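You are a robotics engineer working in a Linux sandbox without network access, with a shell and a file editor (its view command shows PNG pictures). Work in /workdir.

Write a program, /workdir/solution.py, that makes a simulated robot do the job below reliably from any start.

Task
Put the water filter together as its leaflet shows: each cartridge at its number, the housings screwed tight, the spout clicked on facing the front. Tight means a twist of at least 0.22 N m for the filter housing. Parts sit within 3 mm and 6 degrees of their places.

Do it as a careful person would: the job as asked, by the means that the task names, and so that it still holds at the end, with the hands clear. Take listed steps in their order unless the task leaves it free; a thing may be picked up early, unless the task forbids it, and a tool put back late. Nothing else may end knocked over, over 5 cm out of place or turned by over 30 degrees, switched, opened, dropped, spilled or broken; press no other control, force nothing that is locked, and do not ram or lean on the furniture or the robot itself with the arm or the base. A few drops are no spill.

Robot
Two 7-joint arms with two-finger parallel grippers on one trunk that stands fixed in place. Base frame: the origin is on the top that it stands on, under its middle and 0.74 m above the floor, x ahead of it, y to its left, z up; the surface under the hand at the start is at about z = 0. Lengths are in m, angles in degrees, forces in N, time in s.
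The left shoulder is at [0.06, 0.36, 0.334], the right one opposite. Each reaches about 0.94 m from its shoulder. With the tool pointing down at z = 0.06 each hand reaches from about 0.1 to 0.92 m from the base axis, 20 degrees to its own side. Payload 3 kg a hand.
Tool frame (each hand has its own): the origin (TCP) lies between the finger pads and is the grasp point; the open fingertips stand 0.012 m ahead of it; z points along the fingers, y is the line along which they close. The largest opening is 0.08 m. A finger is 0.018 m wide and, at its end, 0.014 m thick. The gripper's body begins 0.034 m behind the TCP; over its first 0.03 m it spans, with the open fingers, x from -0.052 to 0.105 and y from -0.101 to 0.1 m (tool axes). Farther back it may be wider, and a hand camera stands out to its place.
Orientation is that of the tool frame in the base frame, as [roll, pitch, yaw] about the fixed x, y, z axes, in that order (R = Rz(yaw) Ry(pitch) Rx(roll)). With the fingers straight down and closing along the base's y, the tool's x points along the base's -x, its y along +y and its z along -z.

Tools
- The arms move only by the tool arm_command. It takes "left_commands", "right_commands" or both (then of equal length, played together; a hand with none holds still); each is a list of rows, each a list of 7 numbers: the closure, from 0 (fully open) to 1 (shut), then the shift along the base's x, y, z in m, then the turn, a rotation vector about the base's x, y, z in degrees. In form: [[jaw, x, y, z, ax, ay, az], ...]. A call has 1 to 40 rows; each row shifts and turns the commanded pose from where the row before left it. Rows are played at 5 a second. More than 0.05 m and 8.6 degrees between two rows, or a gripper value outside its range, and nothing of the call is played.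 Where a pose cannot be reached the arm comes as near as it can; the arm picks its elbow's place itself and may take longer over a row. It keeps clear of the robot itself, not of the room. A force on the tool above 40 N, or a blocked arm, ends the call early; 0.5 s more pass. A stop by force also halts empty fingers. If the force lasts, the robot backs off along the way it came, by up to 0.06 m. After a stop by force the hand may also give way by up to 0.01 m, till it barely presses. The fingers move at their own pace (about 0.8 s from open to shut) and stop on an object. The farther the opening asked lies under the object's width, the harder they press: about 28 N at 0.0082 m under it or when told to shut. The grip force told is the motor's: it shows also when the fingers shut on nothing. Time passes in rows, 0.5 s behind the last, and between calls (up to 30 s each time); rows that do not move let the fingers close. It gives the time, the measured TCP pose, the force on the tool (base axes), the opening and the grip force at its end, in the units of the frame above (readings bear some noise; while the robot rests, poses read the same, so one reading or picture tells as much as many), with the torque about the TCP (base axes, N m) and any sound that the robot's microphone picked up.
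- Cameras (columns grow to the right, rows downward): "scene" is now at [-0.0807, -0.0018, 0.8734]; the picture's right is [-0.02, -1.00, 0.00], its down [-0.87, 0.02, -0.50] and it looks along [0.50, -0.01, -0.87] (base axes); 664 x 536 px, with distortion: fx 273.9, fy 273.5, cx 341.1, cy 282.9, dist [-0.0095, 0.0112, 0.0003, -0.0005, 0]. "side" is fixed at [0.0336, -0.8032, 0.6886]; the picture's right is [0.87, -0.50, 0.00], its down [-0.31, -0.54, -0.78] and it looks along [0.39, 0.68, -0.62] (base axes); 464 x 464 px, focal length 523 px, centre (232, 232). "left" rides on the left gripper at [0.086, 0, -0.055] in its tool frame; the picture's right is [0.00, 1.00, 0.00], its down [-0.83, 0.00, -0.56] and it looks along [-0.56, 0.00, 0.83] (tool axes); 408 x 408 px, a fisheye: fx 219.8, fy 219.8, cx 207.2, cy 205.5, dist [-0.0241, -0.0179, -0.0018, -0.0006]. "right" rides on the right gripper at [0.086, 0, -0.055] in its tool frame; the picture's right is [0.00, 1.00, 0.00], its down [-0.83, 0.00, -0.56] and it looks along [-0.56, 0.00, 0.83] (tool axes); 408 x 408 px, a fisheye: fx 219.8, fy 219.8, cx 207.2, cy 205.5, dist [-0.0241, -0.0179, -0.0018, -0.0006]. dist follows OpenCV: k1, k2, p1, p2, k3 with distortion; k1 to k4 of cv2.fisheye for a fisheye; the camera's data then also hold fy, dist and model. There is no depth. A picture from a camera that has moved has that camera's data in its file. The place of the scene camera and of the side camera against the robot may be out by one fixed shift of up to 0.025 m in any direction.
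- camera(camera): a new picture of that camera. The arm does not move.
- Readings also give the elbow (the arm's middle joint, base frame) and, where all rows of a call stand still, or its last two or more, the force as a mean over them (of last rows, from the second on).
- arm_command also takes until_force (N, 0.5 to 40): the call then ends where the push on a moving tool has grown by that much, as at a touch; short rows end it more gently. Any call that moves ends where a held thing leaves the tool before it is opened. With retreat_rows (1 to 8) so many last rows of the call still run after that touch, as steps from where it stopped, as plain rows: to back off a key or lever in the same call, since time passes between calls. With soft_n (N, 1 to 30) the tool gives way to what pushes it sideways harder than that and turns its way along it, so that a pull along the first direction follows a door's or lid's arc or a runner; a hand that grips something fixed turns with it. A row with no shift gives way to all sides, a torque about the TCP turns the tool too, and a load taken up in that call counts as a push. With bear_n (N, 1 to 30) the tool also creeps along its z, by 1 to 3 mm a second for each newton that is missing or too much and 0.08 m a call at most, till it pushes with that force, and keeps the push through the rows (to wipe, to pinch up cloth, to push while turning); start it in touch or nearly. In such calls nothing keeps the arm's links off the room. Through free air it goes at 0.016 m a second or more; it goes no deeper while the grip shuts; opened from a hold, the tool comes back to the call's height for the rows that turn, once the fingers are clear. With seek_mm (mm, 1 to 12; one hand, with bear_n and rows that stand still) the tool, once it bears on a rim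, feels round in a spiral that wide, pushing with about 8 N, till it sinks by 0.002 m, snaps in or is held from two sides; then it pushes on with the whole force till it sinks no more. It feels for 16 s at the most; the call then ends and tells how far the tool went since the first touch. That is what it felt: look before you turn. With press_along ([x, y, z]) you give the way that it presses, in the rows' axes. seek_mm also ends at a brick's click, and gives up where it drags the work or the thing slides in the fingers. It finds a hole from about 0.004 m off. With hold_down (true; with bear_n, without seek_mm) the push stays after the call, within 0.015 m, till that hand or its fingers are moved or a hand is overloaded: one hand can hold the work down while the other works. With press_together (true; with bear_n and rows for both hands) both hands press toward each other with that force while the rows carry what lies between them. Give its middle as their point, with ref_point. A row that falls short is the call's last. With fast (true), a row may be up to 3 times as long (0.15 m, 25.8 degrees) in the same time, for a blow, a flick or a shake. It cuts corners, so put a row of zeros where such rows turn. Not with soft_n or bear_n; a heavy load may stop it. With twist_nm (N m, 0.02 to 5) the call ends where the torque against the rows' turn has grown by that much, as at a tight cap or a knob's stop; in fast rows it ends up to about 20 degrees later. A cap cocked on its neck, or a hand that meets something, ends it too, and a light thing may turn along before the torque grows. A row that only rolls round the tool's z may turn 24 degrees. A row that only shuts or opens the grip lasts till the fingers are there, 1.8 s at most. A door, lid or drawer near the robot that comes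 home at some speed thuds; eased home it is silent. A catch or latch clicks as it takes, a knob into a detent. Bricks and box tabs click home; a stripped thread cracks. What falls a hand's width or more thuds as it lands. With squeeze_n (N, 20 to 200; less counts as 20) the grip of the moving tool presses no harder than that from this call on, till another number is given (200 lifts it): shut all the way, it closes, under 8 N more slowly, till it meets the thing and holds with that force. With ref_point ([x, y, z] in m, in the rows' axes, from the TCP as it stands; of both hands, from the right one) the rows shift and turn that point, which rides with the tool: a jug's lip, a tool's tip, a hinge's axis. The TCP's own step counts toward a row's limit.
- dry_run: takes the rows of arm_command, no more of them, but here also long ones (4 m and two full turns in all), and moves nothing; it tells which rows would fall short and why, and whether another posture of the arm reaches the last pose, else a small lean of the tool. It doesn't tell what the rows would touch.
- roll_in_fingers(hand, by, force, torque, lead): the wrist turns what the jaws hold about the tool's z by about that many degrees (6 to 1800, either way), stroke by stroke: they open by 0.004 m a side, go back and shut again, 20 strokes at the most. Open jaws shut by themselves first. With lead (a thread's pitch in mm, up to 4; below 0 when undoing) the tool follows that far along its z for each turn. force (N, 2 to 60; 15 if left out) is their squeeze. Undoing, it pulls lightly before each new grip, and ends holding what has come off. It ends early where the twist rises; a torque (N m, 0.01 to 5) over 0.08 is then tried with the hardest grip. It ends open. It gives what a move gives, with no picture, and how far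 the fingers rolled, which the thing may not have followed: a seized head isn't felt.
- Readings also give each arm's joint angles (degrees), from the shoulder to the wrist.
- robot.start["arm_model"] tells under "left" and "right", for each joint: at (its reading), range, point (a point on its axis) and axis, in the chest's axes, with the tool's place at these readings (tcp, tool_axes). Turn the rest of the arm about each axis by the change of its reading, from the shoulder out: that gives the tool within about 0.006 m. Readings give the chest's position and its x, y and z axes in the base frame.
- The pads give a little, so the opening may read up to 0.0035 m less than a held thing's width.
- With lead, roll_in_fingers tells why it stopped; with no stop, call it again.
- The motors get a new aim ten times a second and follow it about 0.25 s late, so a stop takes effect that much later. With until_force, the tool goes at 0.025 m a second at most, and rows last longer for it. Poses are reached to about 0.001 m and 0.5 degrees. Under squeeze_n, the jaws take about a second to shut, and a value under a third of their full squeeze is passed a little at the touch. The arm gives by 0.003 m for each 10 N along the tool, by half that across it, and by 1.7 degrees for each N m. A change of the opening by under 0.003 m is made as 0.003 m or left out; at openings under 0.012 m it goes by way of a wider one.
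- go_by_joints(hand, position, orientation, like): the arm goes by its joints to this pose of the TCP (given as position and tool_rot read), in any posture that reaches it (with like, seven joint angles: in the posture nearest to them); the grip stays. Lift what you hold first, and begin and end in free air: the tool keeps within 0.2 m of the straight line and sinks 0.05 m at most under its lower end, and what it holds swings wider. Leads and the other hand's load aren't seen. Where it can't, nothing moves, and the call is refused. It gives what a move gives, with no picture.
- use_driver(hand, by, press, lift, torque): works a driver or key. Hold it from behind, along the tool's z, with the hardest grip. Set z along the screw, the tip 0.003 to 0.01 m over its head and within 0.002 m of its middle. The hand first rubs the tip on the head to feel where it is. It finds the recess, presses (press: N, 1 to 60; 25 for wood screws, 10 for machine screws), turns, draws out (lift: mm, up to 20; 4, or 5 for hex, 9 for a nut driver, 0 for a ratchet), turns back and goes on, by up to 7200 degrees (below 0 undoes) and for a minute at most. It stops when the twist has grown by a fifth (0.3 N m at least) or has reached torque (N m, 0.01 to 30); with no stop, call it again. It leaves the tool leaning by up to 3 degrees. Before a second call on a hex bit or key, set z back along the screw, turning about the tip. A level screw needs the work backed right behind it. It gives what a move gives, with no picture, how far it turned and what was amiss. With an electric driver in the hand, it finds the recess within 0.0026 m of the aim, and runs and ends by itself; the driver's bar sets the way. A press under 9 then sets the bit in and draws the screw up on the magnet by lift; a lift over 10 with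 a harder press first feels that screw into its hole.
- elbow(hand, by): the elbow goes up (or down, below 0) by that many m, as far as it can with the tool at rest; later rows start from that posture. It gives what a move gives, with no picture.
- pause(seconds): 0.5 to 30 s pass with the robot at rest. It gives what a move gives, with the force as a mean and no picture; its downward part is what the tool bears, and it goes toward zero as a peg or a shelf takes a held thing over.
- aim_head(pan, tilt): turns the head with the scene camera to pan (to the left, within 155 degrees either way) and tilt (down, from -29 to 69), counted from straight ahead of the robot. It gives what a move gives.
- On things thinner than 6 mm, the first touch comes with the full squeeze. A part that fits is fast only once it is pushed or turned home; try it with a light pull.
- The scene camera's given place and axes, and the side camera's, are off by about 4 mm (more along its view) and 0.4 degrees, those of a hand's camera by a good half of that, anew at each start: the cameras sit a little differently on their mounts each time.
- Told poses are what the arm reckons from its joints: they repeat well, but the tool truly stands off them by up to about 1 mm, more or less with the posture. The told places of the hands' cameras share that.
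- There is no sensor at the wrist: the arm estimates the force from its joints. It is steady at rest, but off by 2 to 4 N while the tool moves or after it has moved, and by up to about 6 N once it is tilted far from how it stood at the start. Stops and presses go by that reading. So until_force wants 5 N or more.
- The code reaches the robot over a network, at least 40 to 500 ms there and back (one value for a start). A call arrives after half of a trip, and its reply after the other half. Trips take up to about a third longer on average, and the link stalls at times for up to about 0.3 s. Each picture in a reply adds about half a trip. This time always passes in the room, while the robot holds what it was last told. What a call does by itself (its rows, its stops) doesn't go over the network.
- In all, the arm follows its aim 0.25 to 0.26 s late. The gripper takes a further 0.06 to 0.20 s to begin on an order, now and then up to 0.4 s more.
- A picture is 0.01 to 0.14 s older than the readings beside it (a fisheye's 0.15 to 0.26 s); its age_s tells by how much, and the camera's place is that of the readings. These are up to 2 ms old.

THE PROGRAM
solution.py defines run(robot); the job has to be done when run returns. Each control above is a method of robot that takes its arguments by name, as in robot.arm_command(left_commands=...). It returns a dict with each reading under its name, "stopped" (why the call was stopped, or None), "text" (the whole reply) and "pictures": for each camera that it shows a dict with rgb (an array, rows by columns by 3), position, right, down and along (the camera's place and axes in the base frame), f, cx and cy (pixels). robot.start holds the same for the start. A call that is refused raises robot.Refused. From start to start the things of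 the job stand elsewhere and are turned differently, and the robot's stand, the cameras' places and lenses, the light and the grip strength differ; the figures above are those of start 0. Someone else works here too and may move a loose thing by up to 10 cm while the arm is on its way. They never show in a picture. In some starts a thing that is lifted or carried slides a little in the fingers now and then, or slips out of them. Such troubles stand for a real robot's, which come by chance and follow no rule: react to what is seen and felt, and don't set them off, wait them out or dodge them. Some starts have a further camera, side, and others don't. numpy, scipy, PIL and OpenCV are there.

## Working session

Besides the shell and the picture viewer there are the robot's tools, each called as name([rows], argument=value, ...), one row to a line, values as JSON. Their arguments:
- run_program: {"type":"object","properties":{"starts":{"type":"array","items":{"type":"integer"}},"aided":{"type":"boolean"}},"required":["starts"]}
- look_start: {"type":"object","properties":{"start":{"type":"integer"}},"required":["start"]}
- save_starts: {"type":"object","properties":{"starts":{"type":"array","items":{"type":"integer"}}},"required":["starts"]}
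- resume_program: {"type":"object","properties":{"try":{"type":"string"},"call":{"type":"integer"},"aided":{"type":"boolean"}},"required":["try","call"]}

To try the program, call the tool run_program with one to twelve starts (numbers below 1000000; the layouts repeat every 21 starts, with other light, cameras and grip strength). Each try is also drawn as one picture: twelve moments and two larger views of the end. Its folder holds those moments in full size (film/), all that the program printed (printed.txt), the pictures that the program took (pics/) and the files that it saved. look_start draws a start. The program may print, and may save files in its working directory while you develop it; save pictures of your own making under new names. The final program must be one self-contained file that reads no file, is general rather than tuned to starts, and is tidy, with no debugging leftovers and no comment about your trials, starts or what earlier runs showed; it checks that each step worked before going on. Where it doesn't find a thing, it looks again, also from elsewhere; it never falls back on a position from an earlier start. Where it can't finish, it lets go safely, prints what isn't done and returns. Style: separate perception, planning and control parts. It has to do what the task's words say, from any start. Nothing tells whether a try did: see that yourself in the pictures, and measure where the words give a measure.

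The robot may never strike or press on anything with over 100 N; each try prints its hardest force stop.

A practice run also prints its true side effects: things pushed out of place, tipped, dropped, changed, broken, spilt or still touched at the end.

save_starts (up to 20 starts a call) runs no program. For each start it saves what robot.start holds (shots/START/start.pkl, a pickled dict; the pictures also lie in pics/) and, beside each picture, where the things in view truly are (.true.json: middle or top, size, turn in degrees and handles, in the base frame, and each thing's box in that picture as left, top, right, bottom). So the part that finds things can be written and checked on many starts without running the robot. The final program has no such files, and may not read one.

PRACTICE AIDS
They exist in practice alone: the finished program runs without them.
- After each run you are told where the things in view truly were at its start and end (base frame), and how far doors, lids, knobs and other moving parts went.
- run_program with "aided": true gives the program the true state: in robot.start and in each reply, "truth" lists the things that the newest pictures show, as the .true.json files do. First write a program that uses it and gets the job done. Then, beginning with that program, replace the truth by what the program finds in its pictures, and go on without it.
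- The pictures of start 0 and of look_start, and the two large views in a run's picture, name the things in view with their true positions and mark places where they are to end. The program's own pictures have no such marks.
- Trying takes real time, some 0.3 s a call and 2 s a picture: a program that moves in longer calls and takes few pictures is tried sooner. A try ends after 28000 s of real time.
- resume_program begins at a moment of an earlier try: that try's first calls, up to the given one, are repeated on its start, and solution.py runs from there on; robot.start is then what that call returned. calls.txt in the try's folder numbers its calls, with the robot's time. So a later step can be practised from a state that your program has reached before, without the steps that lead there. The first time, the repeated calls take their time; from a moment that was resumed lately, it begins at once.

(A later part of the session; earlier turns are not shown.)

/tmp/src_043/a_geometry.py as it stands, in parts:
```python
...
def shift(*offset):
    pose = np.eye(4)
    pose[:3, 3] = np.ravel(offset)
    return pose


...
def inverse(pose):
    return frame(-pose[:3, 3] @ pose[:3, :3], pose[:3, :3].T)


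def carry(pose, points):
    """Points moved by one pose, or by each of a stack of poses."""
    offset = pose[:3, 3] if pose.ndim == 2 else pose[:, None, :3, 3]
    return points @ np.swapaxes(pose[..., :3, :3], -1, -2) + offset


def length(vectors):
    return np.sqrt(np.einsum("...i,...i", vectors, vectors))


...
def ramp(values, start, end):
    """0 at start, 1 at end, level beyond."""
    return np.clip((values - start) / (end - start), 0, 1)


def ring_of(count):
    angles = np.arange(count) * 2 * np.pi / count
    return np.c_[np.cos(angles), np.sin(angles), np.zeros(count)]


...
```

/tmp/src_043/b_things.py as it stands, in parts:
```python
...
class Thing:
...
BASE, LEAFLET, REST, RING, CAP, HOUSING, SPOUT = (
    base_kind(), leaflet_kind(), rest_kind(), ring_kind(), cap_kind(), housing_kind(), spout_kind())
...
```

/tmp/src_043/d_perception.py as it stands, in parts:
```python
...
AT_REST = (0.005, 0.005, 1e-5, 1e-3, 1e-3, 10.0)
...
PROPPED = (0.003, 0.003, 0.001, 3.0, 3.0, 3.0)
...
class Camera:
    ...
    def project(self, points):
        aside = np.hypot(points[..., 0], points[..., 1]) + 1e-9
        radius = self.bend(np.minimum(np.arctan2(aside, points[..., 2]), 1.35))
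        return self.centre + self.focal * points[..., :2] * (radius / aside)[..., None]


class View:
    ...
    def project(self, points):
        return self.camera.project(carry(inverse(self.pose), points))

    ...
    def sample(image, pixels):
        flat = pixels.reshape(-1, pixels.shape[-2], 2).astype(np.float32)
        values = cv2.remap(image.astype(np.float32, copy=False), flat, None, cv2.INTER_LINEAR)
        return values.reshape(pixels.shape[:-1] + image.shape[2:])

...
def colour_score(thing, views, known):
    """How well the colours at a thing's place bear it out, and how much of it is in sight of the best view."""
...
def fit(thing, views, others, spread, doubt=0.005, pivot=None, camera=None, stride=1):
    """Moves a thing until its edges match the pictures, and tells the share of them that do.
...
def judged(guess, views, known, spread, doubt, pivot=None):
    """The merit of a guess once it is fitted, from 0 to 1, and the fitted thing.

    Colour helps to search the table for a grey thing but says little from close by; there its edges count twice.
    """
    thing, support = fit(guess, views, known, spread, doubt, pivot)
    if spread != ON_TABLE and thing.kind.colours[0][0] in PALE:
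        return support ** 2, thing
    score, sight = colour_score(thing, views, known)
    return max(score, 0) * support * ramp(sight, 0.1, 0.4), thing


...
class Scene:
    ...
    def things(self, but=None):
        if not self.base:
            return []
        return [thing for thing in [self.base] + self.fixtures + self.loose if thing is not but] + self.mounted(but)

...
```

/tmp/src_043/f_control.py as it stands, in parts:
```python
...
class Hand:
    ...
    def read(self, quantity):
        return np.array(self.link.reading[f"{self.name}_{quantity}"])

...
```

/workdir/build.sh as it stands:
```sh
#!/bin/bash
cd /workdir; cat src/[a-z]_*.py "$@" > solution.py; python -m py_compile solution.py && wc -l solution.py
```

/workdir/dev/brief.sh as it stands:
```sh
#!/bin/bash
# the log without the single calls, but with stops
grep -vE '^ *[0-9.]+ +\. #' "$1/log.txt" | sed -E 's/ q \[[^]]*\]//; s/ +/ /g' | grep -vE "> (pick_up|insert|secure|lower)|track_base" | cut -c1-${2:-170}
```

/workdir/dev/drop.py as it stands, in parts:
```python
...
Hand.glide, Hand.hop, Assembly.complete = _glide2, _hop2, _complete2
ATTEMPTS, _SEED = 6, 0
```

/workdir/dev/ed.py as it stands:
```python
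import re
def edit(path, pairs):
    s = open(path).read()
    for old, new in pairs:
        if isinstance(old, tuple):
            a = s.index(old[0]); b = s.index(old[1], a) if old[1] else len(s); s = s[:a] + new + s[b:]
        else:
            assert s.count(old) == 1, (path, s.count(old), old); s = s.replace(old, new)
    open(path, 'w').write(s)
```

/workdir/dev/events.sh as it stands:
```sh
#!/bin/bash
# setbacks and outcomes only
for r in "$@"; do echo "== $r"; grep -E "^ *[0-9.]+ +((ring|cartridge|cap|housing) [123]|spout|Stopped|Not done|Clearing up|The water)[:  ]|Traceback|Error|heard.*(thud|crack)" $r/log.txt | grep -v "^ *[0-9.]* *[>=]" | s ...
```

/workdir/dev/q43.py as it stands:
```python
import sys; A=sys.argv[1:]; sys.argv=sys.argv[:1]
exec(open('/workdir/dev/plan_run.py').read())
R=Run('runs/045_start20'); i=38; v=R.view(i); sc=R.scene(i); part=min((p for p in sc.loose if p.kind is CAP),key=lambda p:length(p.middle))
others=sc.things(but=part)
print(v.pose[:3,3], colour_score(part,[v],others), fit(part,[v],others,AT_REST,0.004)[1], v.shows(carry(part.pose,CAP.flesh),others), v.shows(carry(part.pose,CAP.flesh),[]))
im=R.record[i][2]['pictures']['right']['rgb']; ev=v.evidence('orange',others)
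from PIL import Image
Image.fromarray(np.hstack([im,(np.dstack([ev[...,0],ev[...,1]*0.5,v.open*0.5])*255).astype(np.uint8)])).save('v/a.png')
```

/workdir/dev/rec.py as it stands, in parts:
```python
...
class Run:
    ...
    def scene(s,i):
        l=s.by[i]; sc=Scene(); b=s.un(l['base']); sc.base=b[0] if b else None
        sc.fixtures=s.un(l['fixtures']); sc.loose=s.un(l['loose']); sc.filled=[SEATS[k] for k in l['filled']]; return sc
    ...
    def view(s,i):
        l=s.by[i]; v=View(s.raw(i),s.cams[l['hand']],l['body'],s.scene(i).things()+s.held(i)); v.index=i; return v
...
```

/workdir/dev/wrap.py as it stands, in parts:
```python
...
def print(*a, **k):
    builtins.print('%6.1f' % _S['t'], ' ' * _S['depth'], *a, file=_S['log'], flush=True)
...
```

View /workdir/v/a.png

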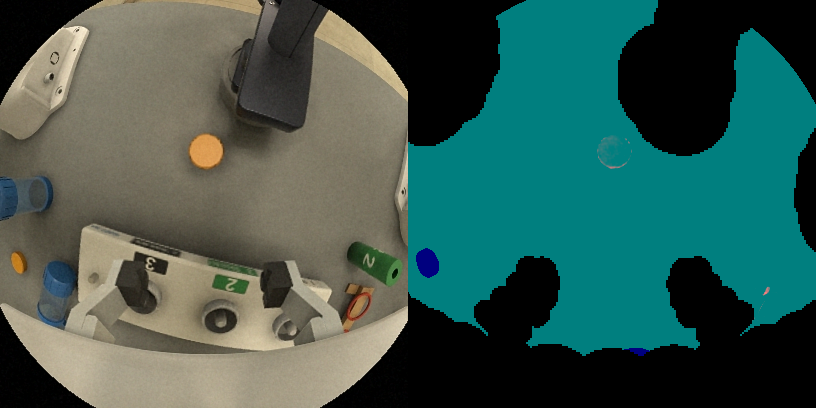

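```bash
cd /workdir; cat >> dev/q43.py <<'E'
px=v.project(carry(part.pose,CAP.flesh)); c=v.sample(v.rgb,px); n=c/np.maximum(c.max(-1,keepdims=True),0.5)
print(c.mean(0),np.hypot(n[:,0]-n[:,1],n[:,1]-n[:,2]),np.degrees(np.arctan2(n[:,1]-n[:,2],n[:,0]-n[:,1])))
E
OPENBLAS_NUM_THREADS=1 timeout 500 python3 dev/q43.py | tail -3; cat > dev/q44.py <<'E'
# colour score and edge support of tracked parts in all pick-up views, and at empty spots beside them
import sys; A=sys.argv[1:]; sys.argv=sys.argv[:1]
exec(open('/workdir/dev/plan_run.py').read())
rows=[]
for run in A:
    R=Run(run); L=[l for l in R.looks if l['stack'] and l['stack'][-1].startswith('pick_up') and not l['held']]
    for l in L:
        i=l['index']; v=R.view(i); sc=R.scene(i); name=l['stack'][-1][8:]
        part=min((p for p in sc.loose if p.kind.name==name),key=lambda p:length(carry(inverse(l['tool']),p.middle)[:2])); others=sc.things(but=part)
        t,s=fit(part,[v],others,AT_REST,0.004); c=colour_score(t,[v],others)
        false=max(fit(Thing(part.kind,shift(d*k)@part.pose),[v],others,AT_REST,0.004)[1] for d in (0.02,0.04,0.07) for k in ring_of(5))
        rows.append((name,s,c[0],c[1],false,run[-7:],i))
    del R
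import collections
by=collections.defaultdict(list)
for r in rows: by[r[0]].append(r)
for n,rs in by.items():
    print(n,len(rs),'support',np.sort([r[1] for r in rs])[:5].round(2),'colour',np.sort([r[2] for r in rs])[:6].round(2),'false support',np.sort([r[4] for r in rs])[-5:].round(2))
E
(OPENBLAS_NUM_THREADS=1 timeout 560 python3 dev/q44.py runs/043_start{20,35,36,37} > /tmp/p1.txt 2>&1 & OPENBLAS_NUM_THREADS=1 timeout 560 python3 dev/q44.py runs/043_start{38,39,40,26} > /tmp/p2.txt 2>&1; wait); cat /tmp/p1.txt /tmp/p2.txt
```

```text
[ 0.13  -0.031  0.255] (np.float32(0.06924808), np.float64(1.0)) 0.9372128794657896 [ True  True  True  True  True  True  True  True  True  True  True  True  True  True] [ True  True  True  True  True  True  True  True  True  True  True  True  True  True]
[1.864 1.41  0.907] [0.376 0.349 0.35  0.375 0.386 0.367 0.363 0.369 0.349 0.331 0.365 0.378 0.365 0.367] [46.542 47.056 48.892 47.054 50.971 48.232 47.032 46.586 46.845 48.522 47.587 48.68  47.561 48.699]
ring 26 support [0.52 0.58 0.67 0.68 0.68] colour [1. 1. 1. 1. 1. 1.] false support [0.16 0.18 0.23 0.51 0.87]
cartridge 1 8 support [0.6  0.7  0.74 0.76 0.77] colour [0.74 0.75 0.77 0.8  0.81 0.86] false support [0.24 0.25 0.26 0.26 0.33]
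cartridge 2 8 support [0.67 0.67 0.72 0.77 0.79] colour [0.67 0.76 0.8  0.84 0.85 0.91] false support [0.22 0.23 0.23 0.25 0.25]
cartridge 3 10 support [0.61 0.65 0.67 0.71 0.72] colour [0.68 0.7  0.71 0.77 0.8  0.81] false support [0.22 0.26 0.27 0.37 0.4 ]
cap 22 support [0.56 0.57 0.58 0.58 0.6 ] colour [0.4  0.86 0.91 0.93 0.99 1.  ] false support [0.11 0.24 0.26 0.33 0.53]
housing 24 support [0.6  0.63 0.64 0.64 0.65] colour [0.76 0.77 0.82 0.85 0.86 0.87] false support [0.28 0.3  0.34 0.6  0.65]
spout 8 support [0.53 0.57 0.59 0.6  0.66] colour [0.55 0.57 0.62 0.69 0.7  0.71] false support [0.28 0.29 0.3  0.31 0.32]
ring 24 support [0.62 0.67 0.7  0.7  0.7 ] colour [1. 1. 1. 1. 1. 1.] false support [0.16 0.17 0.17 0.19 0.23]
cartridge 1 8 support [0.77 0.81 0.84 0.85 0.87] colour [0.69 0.81 0.83 0.83 0.87 0.89] false support [0.23 0.24 0.26 0.26 0.31]
cartridge 2 8 support [0.71 0.73 0.74 0.75 0.76] colour [0.81 0.81 0.82 0.82 0.86 0.86] false support [0.18 0.19 0.19 0.2  0.21]
cartridge 3 8 support [0.7  0.74 0.78 0.82 0.86] colour [0.77 0.77 0.79 0.79 0.79 0.81] false support [0.21 0.22 0.25 0.26 0.27]
cap 26 support [0.   0.56 0.57 0.57 0.6 ] colour [0.   0.15 0.43 0.75 0.9  0.97] false support [0.18 0.22 0.23 0.25 0.27]
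housing 28 support [0.51 0.58 0.58 0.6  0.6 ] colour [0.58 0.6  0.71 0.76 0.78 0.79] false support [0.25 0.28 0.31 0.31 0.35]
spout 8 support [0.52 0.55 0.58 0.68 0.68] colour [0.51 0.57 0.59 0.63 0.69 0.74] false support [0.28 0.29 0.3  0.36 0.47]
```

```bash
cd /workdir; cat > /tmp/e.py <<'E'
exec(open('/workdir/dev/ed.py').read())
edit('src/d_perception.py',[
('''    Colour helps to search the table for a grey thing but says little from close by; there its edges count twice.
''','''    Colour helps to search the table for a grey thing but says little from close by; there its edges count twice.
    So they do where glare has washed out the colour of a part that is only being followed.
'''),
('''    return max(score, 0) * support * ramp(sight, 0.1, 0.4), thing
''','''    return max(score, support if spread in (AT_REST, PROPPED) else 0) * support * ramp(sight, 0.1, 0.4), thing
'''),
])
E
python3 /tmp/e.py; grep -n "cap has moved" -B8 runs/043_start39/log.txt | cut -c1-170 | tail -9; grep -n "missed the ring" -B14 runs/043_start36/log.txt | cut -c1-230
```

```text
420- 414.6    . #292 go_ r   -> [ 459.1 -421.2  360.2] [ 179.5  -21.9 -179.8] F [ 1.6 -1.7  1.7] Mz -0.17 gap 0.0 15.3  
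421- 417.2    . #293 go_ l   -> [404.3 -92.4 234. ] [178.2 -10.2 148.3] F [ 1.3  0.8 -0.9] Mz 0.03 gap 57.6 0.1  
422- 418.8    . #294 go_ l   -> [ 274.6 -238.1  166.1] [179.6 -15.  165. ] F [ 2.6  0.9 -1.4] Mz -0.13 gap 57.6 0.1  
423- 418.8    . #296 cam l
424- 418.8    = track cap at [ 234.5 -229.8    7. ] lean 0.0 | err [-0.5 -1.8 -0. ] true tilt 0 (0.1s)
425- 422.4    . #297 arm l 10 x [ -28.1    5.1 -109.7   -0.4    0.1    0.1]  -> [ 246.1 -233.2   56.4] [-179.7  -14.8  164.9] F [ 0.4  1.9 -0.2] Mz 0.01 gap 57.6 0.0  
426- 422.4    . #298 cam l
427- 422.4    = track cap at [ 273.3 -181.3    7. ] lean 0.0 | err [ 0.3 -0.3 -0. ] true tilt 0 (0.3s)
428: 422.4   cap 3: the cap has moved
165- 187.8    . #110 arm r 1 x [0. 0. 0. 0. 0. 0.]  -> [269.5  20.9 161.5] [-179.8    0.3  -47.3] F [0.1 0.5 0. ] Mz 0.07 gap 14.3 0.1  
166- 189.5    . #111 go_ r   -> [235.9 205.7 183.4] [179.7  12.  -30. ] F [-1.1  0.3 -2. ] Mz 0.02 gap 14.3 0.1  
167- 189.5    . #113 cam r
168- 189.5    = track ring at [222.4 241.2  20.5] lean 0.0 | err [-1.6  0.2 -0.5] true tilt 0 (0.1s)
169- 192.8    . #114 arm r 10 x [ -20.3   12.3 -110.3    0.3   -0.1   -0.1]  -> [216.4 217.8  73.4] [-179.6   12.   -30. ] F [-0.9  0.1  0.7] Mz 0.06 gap 14.3 0.2  
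170- 192.8    . #115 cam r
171- 192.8    = track ring at [222.9 240.3  20.5] lean 0.0 | err [-1.1 -0.7 -0.5] true tilt 0 (0.2s)
172- 195.3    . #116 arm r 7 x [ -6.4   2.8 -33.4  -0.3   0.2   0.1] {'until_force': 9} -> [210.3 220.   39.7] [179.9  11.8 -30. ] F [-1.3  0.9  1.4] Mz 0.06 gap 14.3 0.0  
173- 196.1    . #117 arm r 1 x [-0.2  0.5  0.2  0.1  0.1 -0. ] {'until_force': 12} -> [209.9 221.   39.7] [180.   12.5 -29.9] F [-0.4  0.1  0.2] Mz -0.11 gap 14.3 0.0  
174- 198.7    . #118 arm r 12 x [ -2.1   0.8 -11.4  -0.2  -0.4  -0.1] {'until_force': 5} -> [208.2 222.2  33.4] [179.9  12.  -30.1] F [0.3 0.3 0.5] Mz 0.12 gap 14.3 0.1 STOP stopped in row 10 (right hand): the force on the tool ch
175- 199.6    . #119 arm r 1 x [ 0.6 -0.8  0.5  0.1 -0.   0.1] {'until_force': 12} -> [209.5 220.7  33.5] [179.9  12.  -30.1] F [-1.   0.4  0.4] Mz 0.1 gap 14.3 0.1  
176- 200.4    . #120 arm r 1 x [-0.5  0.4  0.4  0.1 -0.   0.1] {'until_force': 12} -> [208.4 220.8  34.4] [179.9  12.  -30.1] F [-0.6 -0.4 -0.4] Mz -0.06 gap 14.3 0.0  
177- 201.7    . #121 arm r 1 x [0. 0. 0. 0. 0. 0.] {'squeeze_n': 20} -> [208.7 221.   34.5] [-179.8   11.6  -30. ] F [-0.6  0.4 -0.3] Mz -0.06 gap 0.0 21.8  
178- 202.7    . #122 arm r 1 x [0. 0. 0. 0. 0. 0.]  -> [208.7 221.   34.4] [-179.8   11.6  -30. ] F [-0.6  0.5 -0.4] Mz -0.06 gap 14.1 0.1  
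179: 202.7   ring 3: the fingers missed the ring
```

```bash
cd /workdir; grep -n "not down and tight" -B32 runs/043_start35/log.txt | grep -v "3 x \[" | cut -c1-250 | sed -E 's/ +/ /g' | tail -22;  python3 dev/an_tight.py runs/043_start{35,36,37,38,39,40,26} 2>&1 | cut -c1-200
```

```text
664- 935.8 . #489 arm l 1 x [0. 0. 0. 0. 0. 0.] -> [369.7 71.9 132.7] [-179.5 0.2 6.1] F [-0.3 1.5 0.2] Mz -0.1 gap 63.0 0.1 
665- 939.1 . #490 arm l 12 x [ 0. 0. 4.3 1. -1.9 233.7] -> [369.3 72.7 142.2] [ 179.5 0.6 -120.1] F [-0.5 2.6 -2.2] Mz -0.13 gap 63.0 0.1 
666- 940.4 . #491 arm l 2 x [-0.2 -0.5 -4.2 -0.6 -0.1 0.1] {'until_force': 12} -> [369.6 71.9 137.7] [ 179.7 0.2 -120.5] F [ 0. 1.1 -0.2] Mz 0.02 gap 63.0 0.0 
667- 941.5 . #492 arm l 1 x [-0.4 0.2 -0.6 -0.3 -0.1 0.4] {'until_force': 12} -> [369.4 72. 136.8] [-180. -0.2 -119.9] F [ 0. 0.3 -0.8] Mz -0.06 gap 63.0 0.0 
668- 943.5 . #493 arm l 1 x [0. 0. 0. 0. 0. 0.] {'squeeze_n': 40} -> [369.4 71.5 137. ] [-179.9 -0.3 -120. ] F [ 3.7 -1.4 -1. ] Mz -0.03 gap 51.8 28.8 
669- 952.4 . #494 arm l 40 x [ 0. 0. -1.9 -0.3 -1.3 -234. ] {'twist_nm': 0.45} -> [370.1 72. 134.9] [-180. 0.2 5.8] F [ 4.9 -2.3 -1. ] Mz 0.05 gap 51.8 29.0 
670- 954.1 . #495 arm l 1 x [0. 0. 0. 0. 0. 0.] -> [370.2 72. 134.9] [180. 0.2 5.6] F [-0.5 0.6 0.2] Mz -0.01 gap 62.9 0.1 
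671- 957.4 . #496 arm l 12 x [ 0. 0. 2.1 0.8 0.1 234.5] -> [368.2 71.6 138.6] [ 179.6 0.2 -119.1] F [ 0.6 0.8 -0.4] Mz -0.11 gap 62.9 0.0 
672- 958.5 . #497 arm l 1 x [ 0.7 0.4 -1.3 -0.3 -0.2 -0.7] {'until_force': 12} -> [369.4 72. 137.8] [ 179.9 -0.3 -120. ] F [0.2 0.4 1.3] Mz -0.13 gap 62.9 0.1 
673- 959.6 . #498 arm l 1 x [-0.3 0.1 -0.6 0.2 -0.2 0. ] {'until_force': 12} -> [369.3 71.9 137.9] [ 179.9 -0.3 -120. ] F [0.2 0.2 1.5] Mz -0.13 gap 62.9 0.0 
674- 960.8 . #499 arm l 1 x [-0.2 0.2 -0.7 0.2 -0.2 0. ] {'until_force': 12} -> [369.1 73. 136.3] [-180. 0.3 -120.1] F [-0.1 0.6 -0.3] Mz 0.0 gap 62.9 0.0 
675- 961.9 . #500 arm l 1 x [-0. -0.7 0.6 -0.2 0.1 0.1] {'until_force': 12} -> [369.2 72.1 137.4] [ 180. 0.2 -120. ] F [-1.2 1. 0.6] Mz -0.04 gap 62.9 0.1 
676- 963.7 . #501 arm l 1 x [0. 0. 0. 0. 0. 0.] {'squeeze_n': 40} -> [369.6 72.1 137.2] [-179.7 -0.1 -119.8] F [ 4.3 1.4 -1.1] Mz -0.02 gap 51.5 29.0 
687- 984.8 . #512 arm l 1 x [0. 0. 0. 0. 0. 0.] -> [372.1 72.2 136.5] [-179.9 0.2 90.4] F [ 7. 1.2 -0.8] Mz -0.07 gap 61.9 0.0 
688- 988.9 . #513 arm l 16 x [ 0. 0. 0. 0. -0. -0.] -> [368.7 72.3 137.3] [179.7 0.4 89.4] F [-0.4 1.2 0.1] Mz -0.12 gap 63.4 0.0 
690- 993.8 . #515 go_ l -> [368.5 72.5 209.3] [179.7 -0.1 89.9] F [-0.3 0.1 -2.8] Mz 0.03 gap 63.4 0.0 
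691- 996.0 . #517 arm l 1 x [0. 0. 0. 0. 0. 0.] -> [368.9 72.4 208.7] [179.8 -0.1 89.9] F [ 0.7 0.4 -2.7] Mz 0.09 gap 0.0 21.9 
692- 998.0 . #518 arm l 6 x [ 0.1 -0.3 -29.7 -0.1 0.2 0.1] {'until_force': 9} -> [369.2 71.8 179.9] [-179.7 -0.1 89.8] F [0.6 0.2 0.8] Mz -0.1 gap 0.0 22.5 
695-1003.0 = gauge 0.3 (0.1s)
696:1003.0 housing 2: the housing is not down and tight
runs/043_start35 grip 29 -18 -143 -8 final 6.0 | grip 29 -18 -144 -10 final 7.0 | grip 0  final 1.0 | grip 28 -17 -143 -10 final 5.0
runs/043_start36 grip 28 -18 -143 -9 final 6.0 | grip 28 -17 -143 -9 final 24.0 | grip 27 -18 -144 -11 final 5.0
runs/043_start37 grip 34 -18 -144 -10 final 6.0 | grip 34 -17 -143 -9 final 7.0 | grip 34 -17 -143 -10 final 6.0
runs/043_start38 grip 32 -17 -143 -9 final 5.0 | grip 31 -18 -144 -10 final 6.0 | grip 32 -17 -143 -10 final 5.0
runs/043_start39 grip 26 -17 -143 -10 final 7.0 | grip 25 -17 -143 -10 final 6.0 | grip 25 -18 -143 -10 final 6.0
runs/043_start40 grip 42 -18 -144 -10 final 6.0 | grip 41 -18 -145 -11 final 10.0 | grip 0  final 3.0 | grip 41 -18 -144 -11 final 7.0 | grip 0  final 2.0
runs/043_start26 grip 39 -18 -145 -11 final 5.0 | grip 40 -18 -144 -11 final 6.0 | grip 38 -156 -22 -127S final -127.0
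```

```bash
cd /workdir; cat dev/an_tight.py | head -30; grep -n "complete housing 3" -A200 runs/043_start26/log.txt | sed -n '/> screw/,/gauge/p' | cut -c1-250 | sed -E 's/ +/ /g; s/^[0-9]+- //' | grep -E "twist_nm|3 x \[|squeeze" | cut -c1-210 | tail -16; grep -E "STOP" runs/043_start40/log.txt | grep -v "until_force" | sed -E 's/ +/ /g' | cut -c1-260
```

```text
import sys; a=sys.argv[1:]; sys.argv=sys.argv[:1]
exec(open('/workdir/dev/rec.py').read())
for run in a:
    R=Run(run); out=[]
    for l in R.looks:
        if l['stack'] and l['stack'][-1].startswith('screw'):
            i=l['index']; p=l['tool'][:2,3]; h=l['hand']; turned=[]; last=None
            near=lambda j:[x for x in (R.record[j][2].get('truth') or [] if not isinstance(R.record[j][2],str) else []) if 'housing' in x['name'] and length(np.array(x['centre'][:2])-p)<0.01 and x['centre'][2]>0.08]
            y0=near(i)[0]['yaw'] if near(i) else None; seq=[]; grip=0
            for j in range(i+1,len(R.record)):
                n,k,r=R.record[j]
                if isinstance(r,str): continue
                if n=='arm_command' and 'twist_nm' in k:
                    grip=r[h+'_grip_force']
                    if near(j) and y0 is not None: seq.append('%d%s'%((y0-near(j)[0]['yaw']+180)%360-180,'S' if r['stopped'] else ''))
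                if n=='go_by_joints': break
            fin=[near(j) for j in range(j,len(R.record)) if near(j)]
            out.append('grip %.0f %s final %s'%(grip,' '.join(seq[-3:]),fin and y0 is not None and (y0-fin[-1][0]['yaw']+180)%360-180))
    print(run,' | '.join(out))
775-1007.3 . #589 arm l 3 x [ 0. 0. 0. 0. -0. -2.] -> [ 319.2 -118.1 137.5] [-179.7 0.1 -170. ] F [ 0.3 -1.9 0.6] Mz -0.06 gap 51.5 38.8 
776-1008.5 . #590 arm l 3 x [ 0. 0. 0. 0. -0. -2.] -> [ 319.2 -118.1 137.5] [-179.7 0.1 -172. ] F [ 1.4 -1.4 -1.5] Mz -0.08 gap 51.5 38.8 
777-1009.6 . #591 arm l 3 x [ 0. 0. 0. 0. -0. -2.] -> [ 319.2 -118.1 137.5] [-179.7 0.1 -174.1] F [-0.9 -1.5 -0.2] Mz -0.08 gap 51.5 38.4 
778-1010.8 . #592 arm l 3 x [ 0. 0. 0. 0. -0. -2.] -> [ 319.2 -118.1 137.5] [-179.7 0.1 -176.3] F [ 0. -1.9 -0.4] Mz 0.01 gap 51.5 39.3 
779-1012.0 . #593 arm l 3 x [ 0. 0. 0. 0. -0. -2.] -> [ 319.2 -118.1 137.5] [-179.7 0.1 -178.1] F [ 1.4 -0.9 -1.8] Mz -0.02 gap 51.5 39.2 
780-1013.2 . #594 arm l 3 x [ 0. 0. 0. 0. -0. -2.] -> [ 319.2 -118.1 137.5] [-179.7 0.1 179.8] F [ 0.6 -1.2 -1.2] Mz -0.07 gap 51.5 39.2 
781-1014.3 . #595 arm l 3 x [ 0. 0. 0. 0. -0. -2.] -> [ 319.2 -118.1 137.5] [-179.7 0.1 177.8] F [ 0.9 0.9 -0.7] Mz 0.02 gap 51.5 38.7 
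782-1015.5 . #596 arm l 3 x [ 0. 0. 0. 0. -0. -2.] -> [ 319.2 -118.1 137.5] [-179.7 0.1 176. ] F [ 0.2 -1.8 -1.2] Mz -0.08 gap 51.5 39.0 
783-1016.7 . #597 arm l 3 x [ 0. 0. 0. 0. -0. -2.] -> [ 319.2 -118.1 137.4] [-179.7 0.1 173.9] F [ 0.8 -1.8 -1.2] Mz -0.06 gap 51.5 39.5 
786-1020.3 . #600 arm l 1 x [0. 0. 0. 0. 0. 0.] {'squeeze_n': 40} -> [ 319.4 -118. 136.9] [-179.8 0. -150.2] F [ 1.7 -2.5 -0.8] Mz 0.02 gap 51.1 38.8 
787-1028.1 . #601 arm l 40 x [ 0. 0. -1.9 0.4 -0.7 -234. ] {'twist_nm': 0.45} -> [ 317.9 -118.9 135.6] [180. -0.1 29.7] F [-1.2 -2.9 -1. ] Mz -0.34 gap 50.7 38.1 STOP stopped in row 33 (left hand): the torque g
788-1029.2 . #602 arm l 3 x [ 0. 0. 0. 0. 0. -2.] -> [ 317.9 -118.9 135.6] [-179.9 0. 29.6] F [-2.1 -7.7 -1.2] Mz 0.75 gap 50.7 38.3 
789-1030.4 . #603 arm l 3 x [ 0. 0. 0. -0. 0. -1.] -> [ 317.9 -118.9 135.6] [-179.9 0.1 29.2] F [-2. -5.6 -1.1] Mz 1.14 gap 50.7 38.0 
791-1035.0 . #605 arm l 13 x [ 0. 0. 25. 0. 0. 0.] {'until_force': 10} -> [ 318.9 -118.5 160.6] [-179.9 0.1 27.8] F [ 1.2 -3.1 -1.7] Mz -0.16 gap 62.8 0.0 
798-1048.7 . #613 arm r 13 x [ 0. 0. -25. 0. 0. 0.] {'until_force': 7} -> [ 318.9 -117.6 159.3] [-179.7 0. -105.1] F [ 0.5 -0.5 1.8] Mz 0.25 gap 0.0 30.1 STOP stopped in row 13 (right hand): the force on the to
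799-1049.9 . #614 arm r 3 x [-0.4 0.1 70. 0. 0. 0. ] -> [ 318. -118.1 229.5] [-179.6 0. -105.1] F [0.7 0.8 0.9] Mz 0.15 gap 0.0 30.4 
 312.2 . #182 arm l 5 x [0. 0. 0. 0. 0. 0.] {'bear_n': 12, 'seek_mm': 4, 'press_along': [0, 0, -1]} -> [318.2 162.5 120.5] [179.3 -13.3 134.2] F [-2.4 1.5 -0.8] Mz 0.08 gap 33.8 42.2 STOP stopped in row 5 (left hand): it sank and bears again, or is held from t
 478.2 . #277 arm r 5 x [0. 0. 0. 0. 0. 0.] {'bear_n': 12, 'seek_mm': 4, 'press_along': [0, 0, -1]} -> [319.5 164. 139. ] [-179.7 0.7 -59.1] F [0.7 0.8 0.5] Mz 0.06 gap 38.8 41.4 STOP stopped in row 5 (right hand): it sank and bears again, or is held from two 
1098.9 . #577 arm r 1 x [0. 0. 0. 0. 0. 0.] -> [318.1 -18.6 136. ] [-179.7 -0.1 -90.1] F [ 2.9 0.3 -9.4] Mz -0.5 gap 56.2 1.4 STOP stopped in row 1 (right hand): the force on the tool passed its limit at 52 N (the readings are from after the 
```

```bash
cd /workdir; ./build.sh dev/wrap.py
```

```text
2431 solution.py
```

run_program(starts=[41,62], aided=true)

```text
start 41: the program ran to its end; ended at 1046 s after 604 calls; force stops 0; side effects: none; picture: runs/046_start41/film.png
truly, at the start (base frame, m): sealing ring middle [0.247, 0.25, 0.021], turned -92.0 degrees; sediment cartridge middle [0.368, 0.379, 0.048], turned -92.0 degrees; end cap middle [0.258, -0.478, 0.007], turned 96.0 degrees; sealing ring middle [0.319, 0.247, 0.021], turned -92.0 degrees; carbon cartridge middle [0.166, 0.204, 0.048], turned -47.0 degrees; end cap middle [0.342, -0.321, 0.007], turned -70.0 degrees; sealing ring middle [0.39, 0.245, 0.021], turned -92.0 degrees; block cartridge middle [0.288, 0.43, 0.048], turned -174.0 degrees; end cap middle [0.097, -0.042, 0.007], turned 162.0 degrees; filter housing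 middle [0.204, -0.268, 0.052], turned -103.0 degrees; filter housing middle [0.344, -0.21, 0.026], turned 162.0 degrees; filter housing middle [0.441, -0.221, 0.052], turned -80.0 degrees; filter spout middle [0.406, -0.05, 0.031], turned -126.0 degrees; filter leaflet middle [0.6, 0.089, 0.133], turned -92.0 degrees; seal rest middle [0.319, 0.247, 0.009], turned -92.0 degrees; water filter base middle [0.27, 0.007, 0.03], turned -90.0 degrees
truly, at the end (base frame, m): sealing ring middle [0.269, -0.067, 0.041], turned 155.0 degrees; sediment cartridge middle [0.269, 0.111, 0.086], turned -135.0 degrees; end cap middle [0.268, 0.021, 0.132], turned 140.0 degrees; sealing ring middle [0.268, 0.022, 0.04], turned -173.0 degrees; carbon cartridge middle [0.269, 0.022, 0.086], turned 20.0 degrees; end cap middle [0.27, 0.111, 0.132], turned 5.0 degrees; sealing ring middle [0.269, 0.111, 0.04], turned -155.0 degrees; block cartridge middle [0.268, -0.069, 0.086], turned 156.0 degrees; end cap middle [0.268, -0.069, 0.132], turned 162.0 degrees; filter housing middle [0.269, 0.022, 0.095], turned 174.0 degrees; filter housing middle [0.268, -0.068, 0.095], turned -38.0 degrees; filter housing middle [0.269, 0.112, 0.095], turned -43.0 degrees; filter spout middle [0.244, -0.132, 0.069], turned -90.0 degrees; seal rest middle [0.318, 0.248, 0.009], turned -92.0 degrees

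start 62: the program ran to its end; ended at 1454 s after 702 calls; force stops 0; side effects: none; picture: runs/046_start62/film.png
truly, at the start (base frame, m): sealing ring middle [0.247, 0.25, 0.021], turned -92.0 degrees; sediment cartridge middle [0.368, 0.379, 0.048], turned -92.0 degrees; end cap middle [0.258, -0.478, 0.007], turned 96.0 degrees; sealing ring middle [0.319, 0.247, 0.021], turned -92.0 degrees; carbon cartridge middle [0.166, 0.204, 0.048], turned -47.0 degrees; end cap middle [0.342, -0.321, 0.007], turned -70.0 degrees; sealing ring middle [0.39, 0.245, 0.021], turned -92.0 degrees; block cartridge middle [0.288, 0.43, 0.048], turned -174.0 degrees; end cap middle [0.097, -0.042, 0.007], turned 162.0 degrees; filter housing middle [0.204, -0.268, 0.052], turned -103.0 degrees; filter housing middle [0.344, -0.21, 0.026], turned 162.0 degrees; filter housing middle [0.441, -0.221, 0.052], turned -80.0 degrees; filter spout middle [0.406, -0.05, 0.031], turned -126.0 degrees; filter leaflet middle [0.6, 0.089, 0.133], turned -92.0 degrees; seal rest middle [0.319, 0.247, 0.009], turned -92.0 degrees
truly, at the end (base frame, m): sealing ring middle [0.268, -0.069, 0.04], turned -49.0 degrees; sediment cartridge middle [0.271, 0.112, 0.086], turned -137.0 degrees; end cap middle [0.27, 0.022, 0.132], turned 130.0 degrees; sealing ring middle [0.27, 0.022, 0.041], turned -174.0 degrees; carbon cartridge middle [0.27, 0.022, 0.086], turned 23.0 degrees; end cap middle [0.271, 0.113, 0.132], turned 5.0 degrees; sealing ring middle [0.271, 0.112, 0.04], turned -155.0 degrees; block cartridge middle [0.269, -0.068, 0.086], turned -152.0 degrees; end cap middle [0.269, -0.068, 0.132], turned 162.0 degrees; filter housing middle [0.271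, 0.112, 0.095], turned -127.0 degrees; filter housing middle [0.27, 0.022, 0.095], turned 24.0 degrees; filter housing middle [0.269, -0.068, 0.095], turned 103.0 degrees; filter spout middle [0.244, -0.132, 0.069], turned -90.0 degrees; seal rest middle [0.319, 0.248, 0.009], turned -92.0 degrees
```

```bash
cd /workdir; dev/events.sh runs/046_*; for r in runs/046_*; do dev/brief.sh $r 150 | sed -n '/complete cap 3/,/complete housing 1/p' | head -12; done; python3 dev/an_tight.py runs/046_*
```

```text
== runs/046_start41
1045.4 The water filter is put together.
== runs/046_start62
 409.0 cartridge 3: the left hand was stopped: the held thing left the tool
 702.5 housing 1: the right hand was stopped: the held thing left the tool
1453.7 The water filter is put together.
 453.4 > complete cap 3
 453.4 = next_pick <right [ 99.5 -40.7 17.3] tilt 28 yaw 15 cost 361> (5.9s)
 462.7 = track cap at [ 96. -42.7 7. ] lean 0.0 | err [-1. -0.7 -0. ] true tilt 0 (0.1s)
 466.0 = track cap at [ 95.9 -42.2 7. ] lean 0.0 | err [-1.1 -0.2 -0. ] true tilt 0 (0.1s)
 473.6 = check_load in tool [-4.6 0.2 12.5] [26.8 -0. ] cap at [173.4 -20.9 154.3] lean 0.1 | err [-0.6 0.1 -2.7] true tilt 0 (0.1s)
 473.6 = next_place <right [270.3 -69. 145.2] tilt 28 yaw 15 cost 81> True (0.1s)
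 475.2 = check_load in tool [-4.5 0.4 13.4] [26.8 -0.1] cap at [268.5 -69.3 177.3] lean 0.2 | err [-0.5 -0.3 -2.7] true tilt 0 (0.1s)
 476.9 = check_load in tool [-4.7 0.2 13.3] [27. -0.] cap at [267.8 -69.4 158.9] lean 0.2 | err [-1.2 -0.4 -4.1] true tilt 0 (0.1s)
 501.6 = gauge 0.1 (0.1s)
 501.6 > complete housing 1
 627.7 > complete cap 3
 627.7 = next_pick <right [ 97.9 -40.1 17.3] tilt 28 yaw 15 cost 379> (6.0s)
 637.5 = track cap at [ 96.3 -42.1 7. ] lean 0.0 | err [-0.7 -0.1 -0. ] true tilt 0 (0.1s)
 641.5 = track cap at [ 95.4 -42.1 7. ] lean 0.0 | err [-1.6 -0.1 -0. ] true tilt 0 (0.1s)
 650.9 = check_load in tool [-3.4 0.2 12.5] [27. 0.2] cap at [172.9 -20.8 154.3] lean 0.4 | err [-1.1 0.2 -2.7] true tilt 0 (0.1s)
 650.9 = next_place <right [271.3 -67.9 144.7] tilt 28 yaw 15 cost 81> True (0.1s)
 652.9 = check_load in tool [-3.8 -0. 12.4] [27.4 0.3] cap at [268.7 -68.4 177.3] lean 0.6 | err [-0.3 0.6 -2.7] true tilt 0 (0.1s)
 655.2 = check_load in tool [-3.7 0.1 12.8] [27.9 0.3] cap at [268.9 -68.4 159.5] lean 0.6 | err [-0.1 0.6 -3.5] true tilt 1 (0.1s)
 680.6 = gauge 0.1 (0.2s)
 680.6 > complete housing 1
runs/046_start41 grip 36 -18 -144 -10 final 8.0 | grip 36 -18 -144 -11 final 6.0 | grip 36 -19 -146 -13 final 5.0
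runs/046_start62 grip 43 -19 -145 -11 final 8.0 | grip 43 -18 -143 -9 final 9.0 | grip 43 -18 -144 -11 final 7.0
```

```bash
cd /workdir; sed -i 's/ATTEMPTS, _SEED = 6, 0/ATTEMPTS, _SEED = 6, 1/' dev/drop.py; ./build.sh dev/wrap.py dev/drop.py; rm -rf /tmp/src_047; cp -r src /tmp/src_047; cat dev/drops.py | head -40
```

```text
2467 solution.py
# one line a drop: where it fell, how it lay by the next survey, what was found, what went wrong after
import sys,re
for run in sys.argv[1:]:
    print('==',run); L=open(run+'/log.txt').read().split('\n'); out=None; kind=None
    def flush():
        if out: print(' '.join(out))
    for n,l in enumerate(L):
        m=re.match(r' *([\d.]+) +(.*)',l)
        if not m: continue
        t,s=m.groups()
        if s.startswith('> complete'): flush(); out=None; seat=s[11:]; kind=seat if 'cartridge' in seat else seat.split()[0]; looked=False; ev=[]
        elif s.startswith('DROP'): out=(out or [])+['%4.0f %s %s'%(float(t),seat,s.split()[1])]; looked=False
        elif s.startswith('= find_parts') and out and not looked:
            looked=True; k=n+1; found=[]
            while not re.match(r' *[\d.]+ ',L[k]):
                x=re.match(r' *(.*?) at \[(.*?)\] lean ([\d.]+).*?(?:err \[(.*?)\] true tilt (\d+))?',L[k]); y=re.search(r'err \[(.*?)\] true tilt (\d+)',L[k])
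                if x and x[1]==kind and y:
                    p=[round(float(v)) for v in x[2].split()]; e=sum(float(v)**2 for v in y[1].split())**.5
                    if e>3 or abs(float(x[3])-int(y[2]))>5 or int(y[2])>3 or p[2]>{'ring':22,'cap':8}.get(kind,53): found.append('z%d l%.0f/%s e%.0f'%(p[2],float(x[3]),y[2],e))
                k+=1
            out.append('['+'; '.join(found)+']')
        elif s.startswith(('> rake','> shove')): (out or []).append('RAKE')
        elif s.startswith('> set_down'): (out or []).append('STAGE')
        elif s.startswith('SKIP'): out=(out or ['     '+seat])+['SKIP']
        elif re.match(r'(ring \d|cartridge \d|cap \d|housing \d|spout|Stopped|Clearing up): ',s) and 'on purpose' not in s or 'Traceback' in s:
            msg=re.sub(r'^[^:]*: ','',s); msg=re.sub(r'stopped.*hand\): |the |;.*','',msg)[:34]
            out=out or ['%4.0f %s'%(float(t),seat)]
            if out[-1].startswith('<'+msg): out[-1]+='+'
            else: out.append('<'+msg+'>')
    flush()
```

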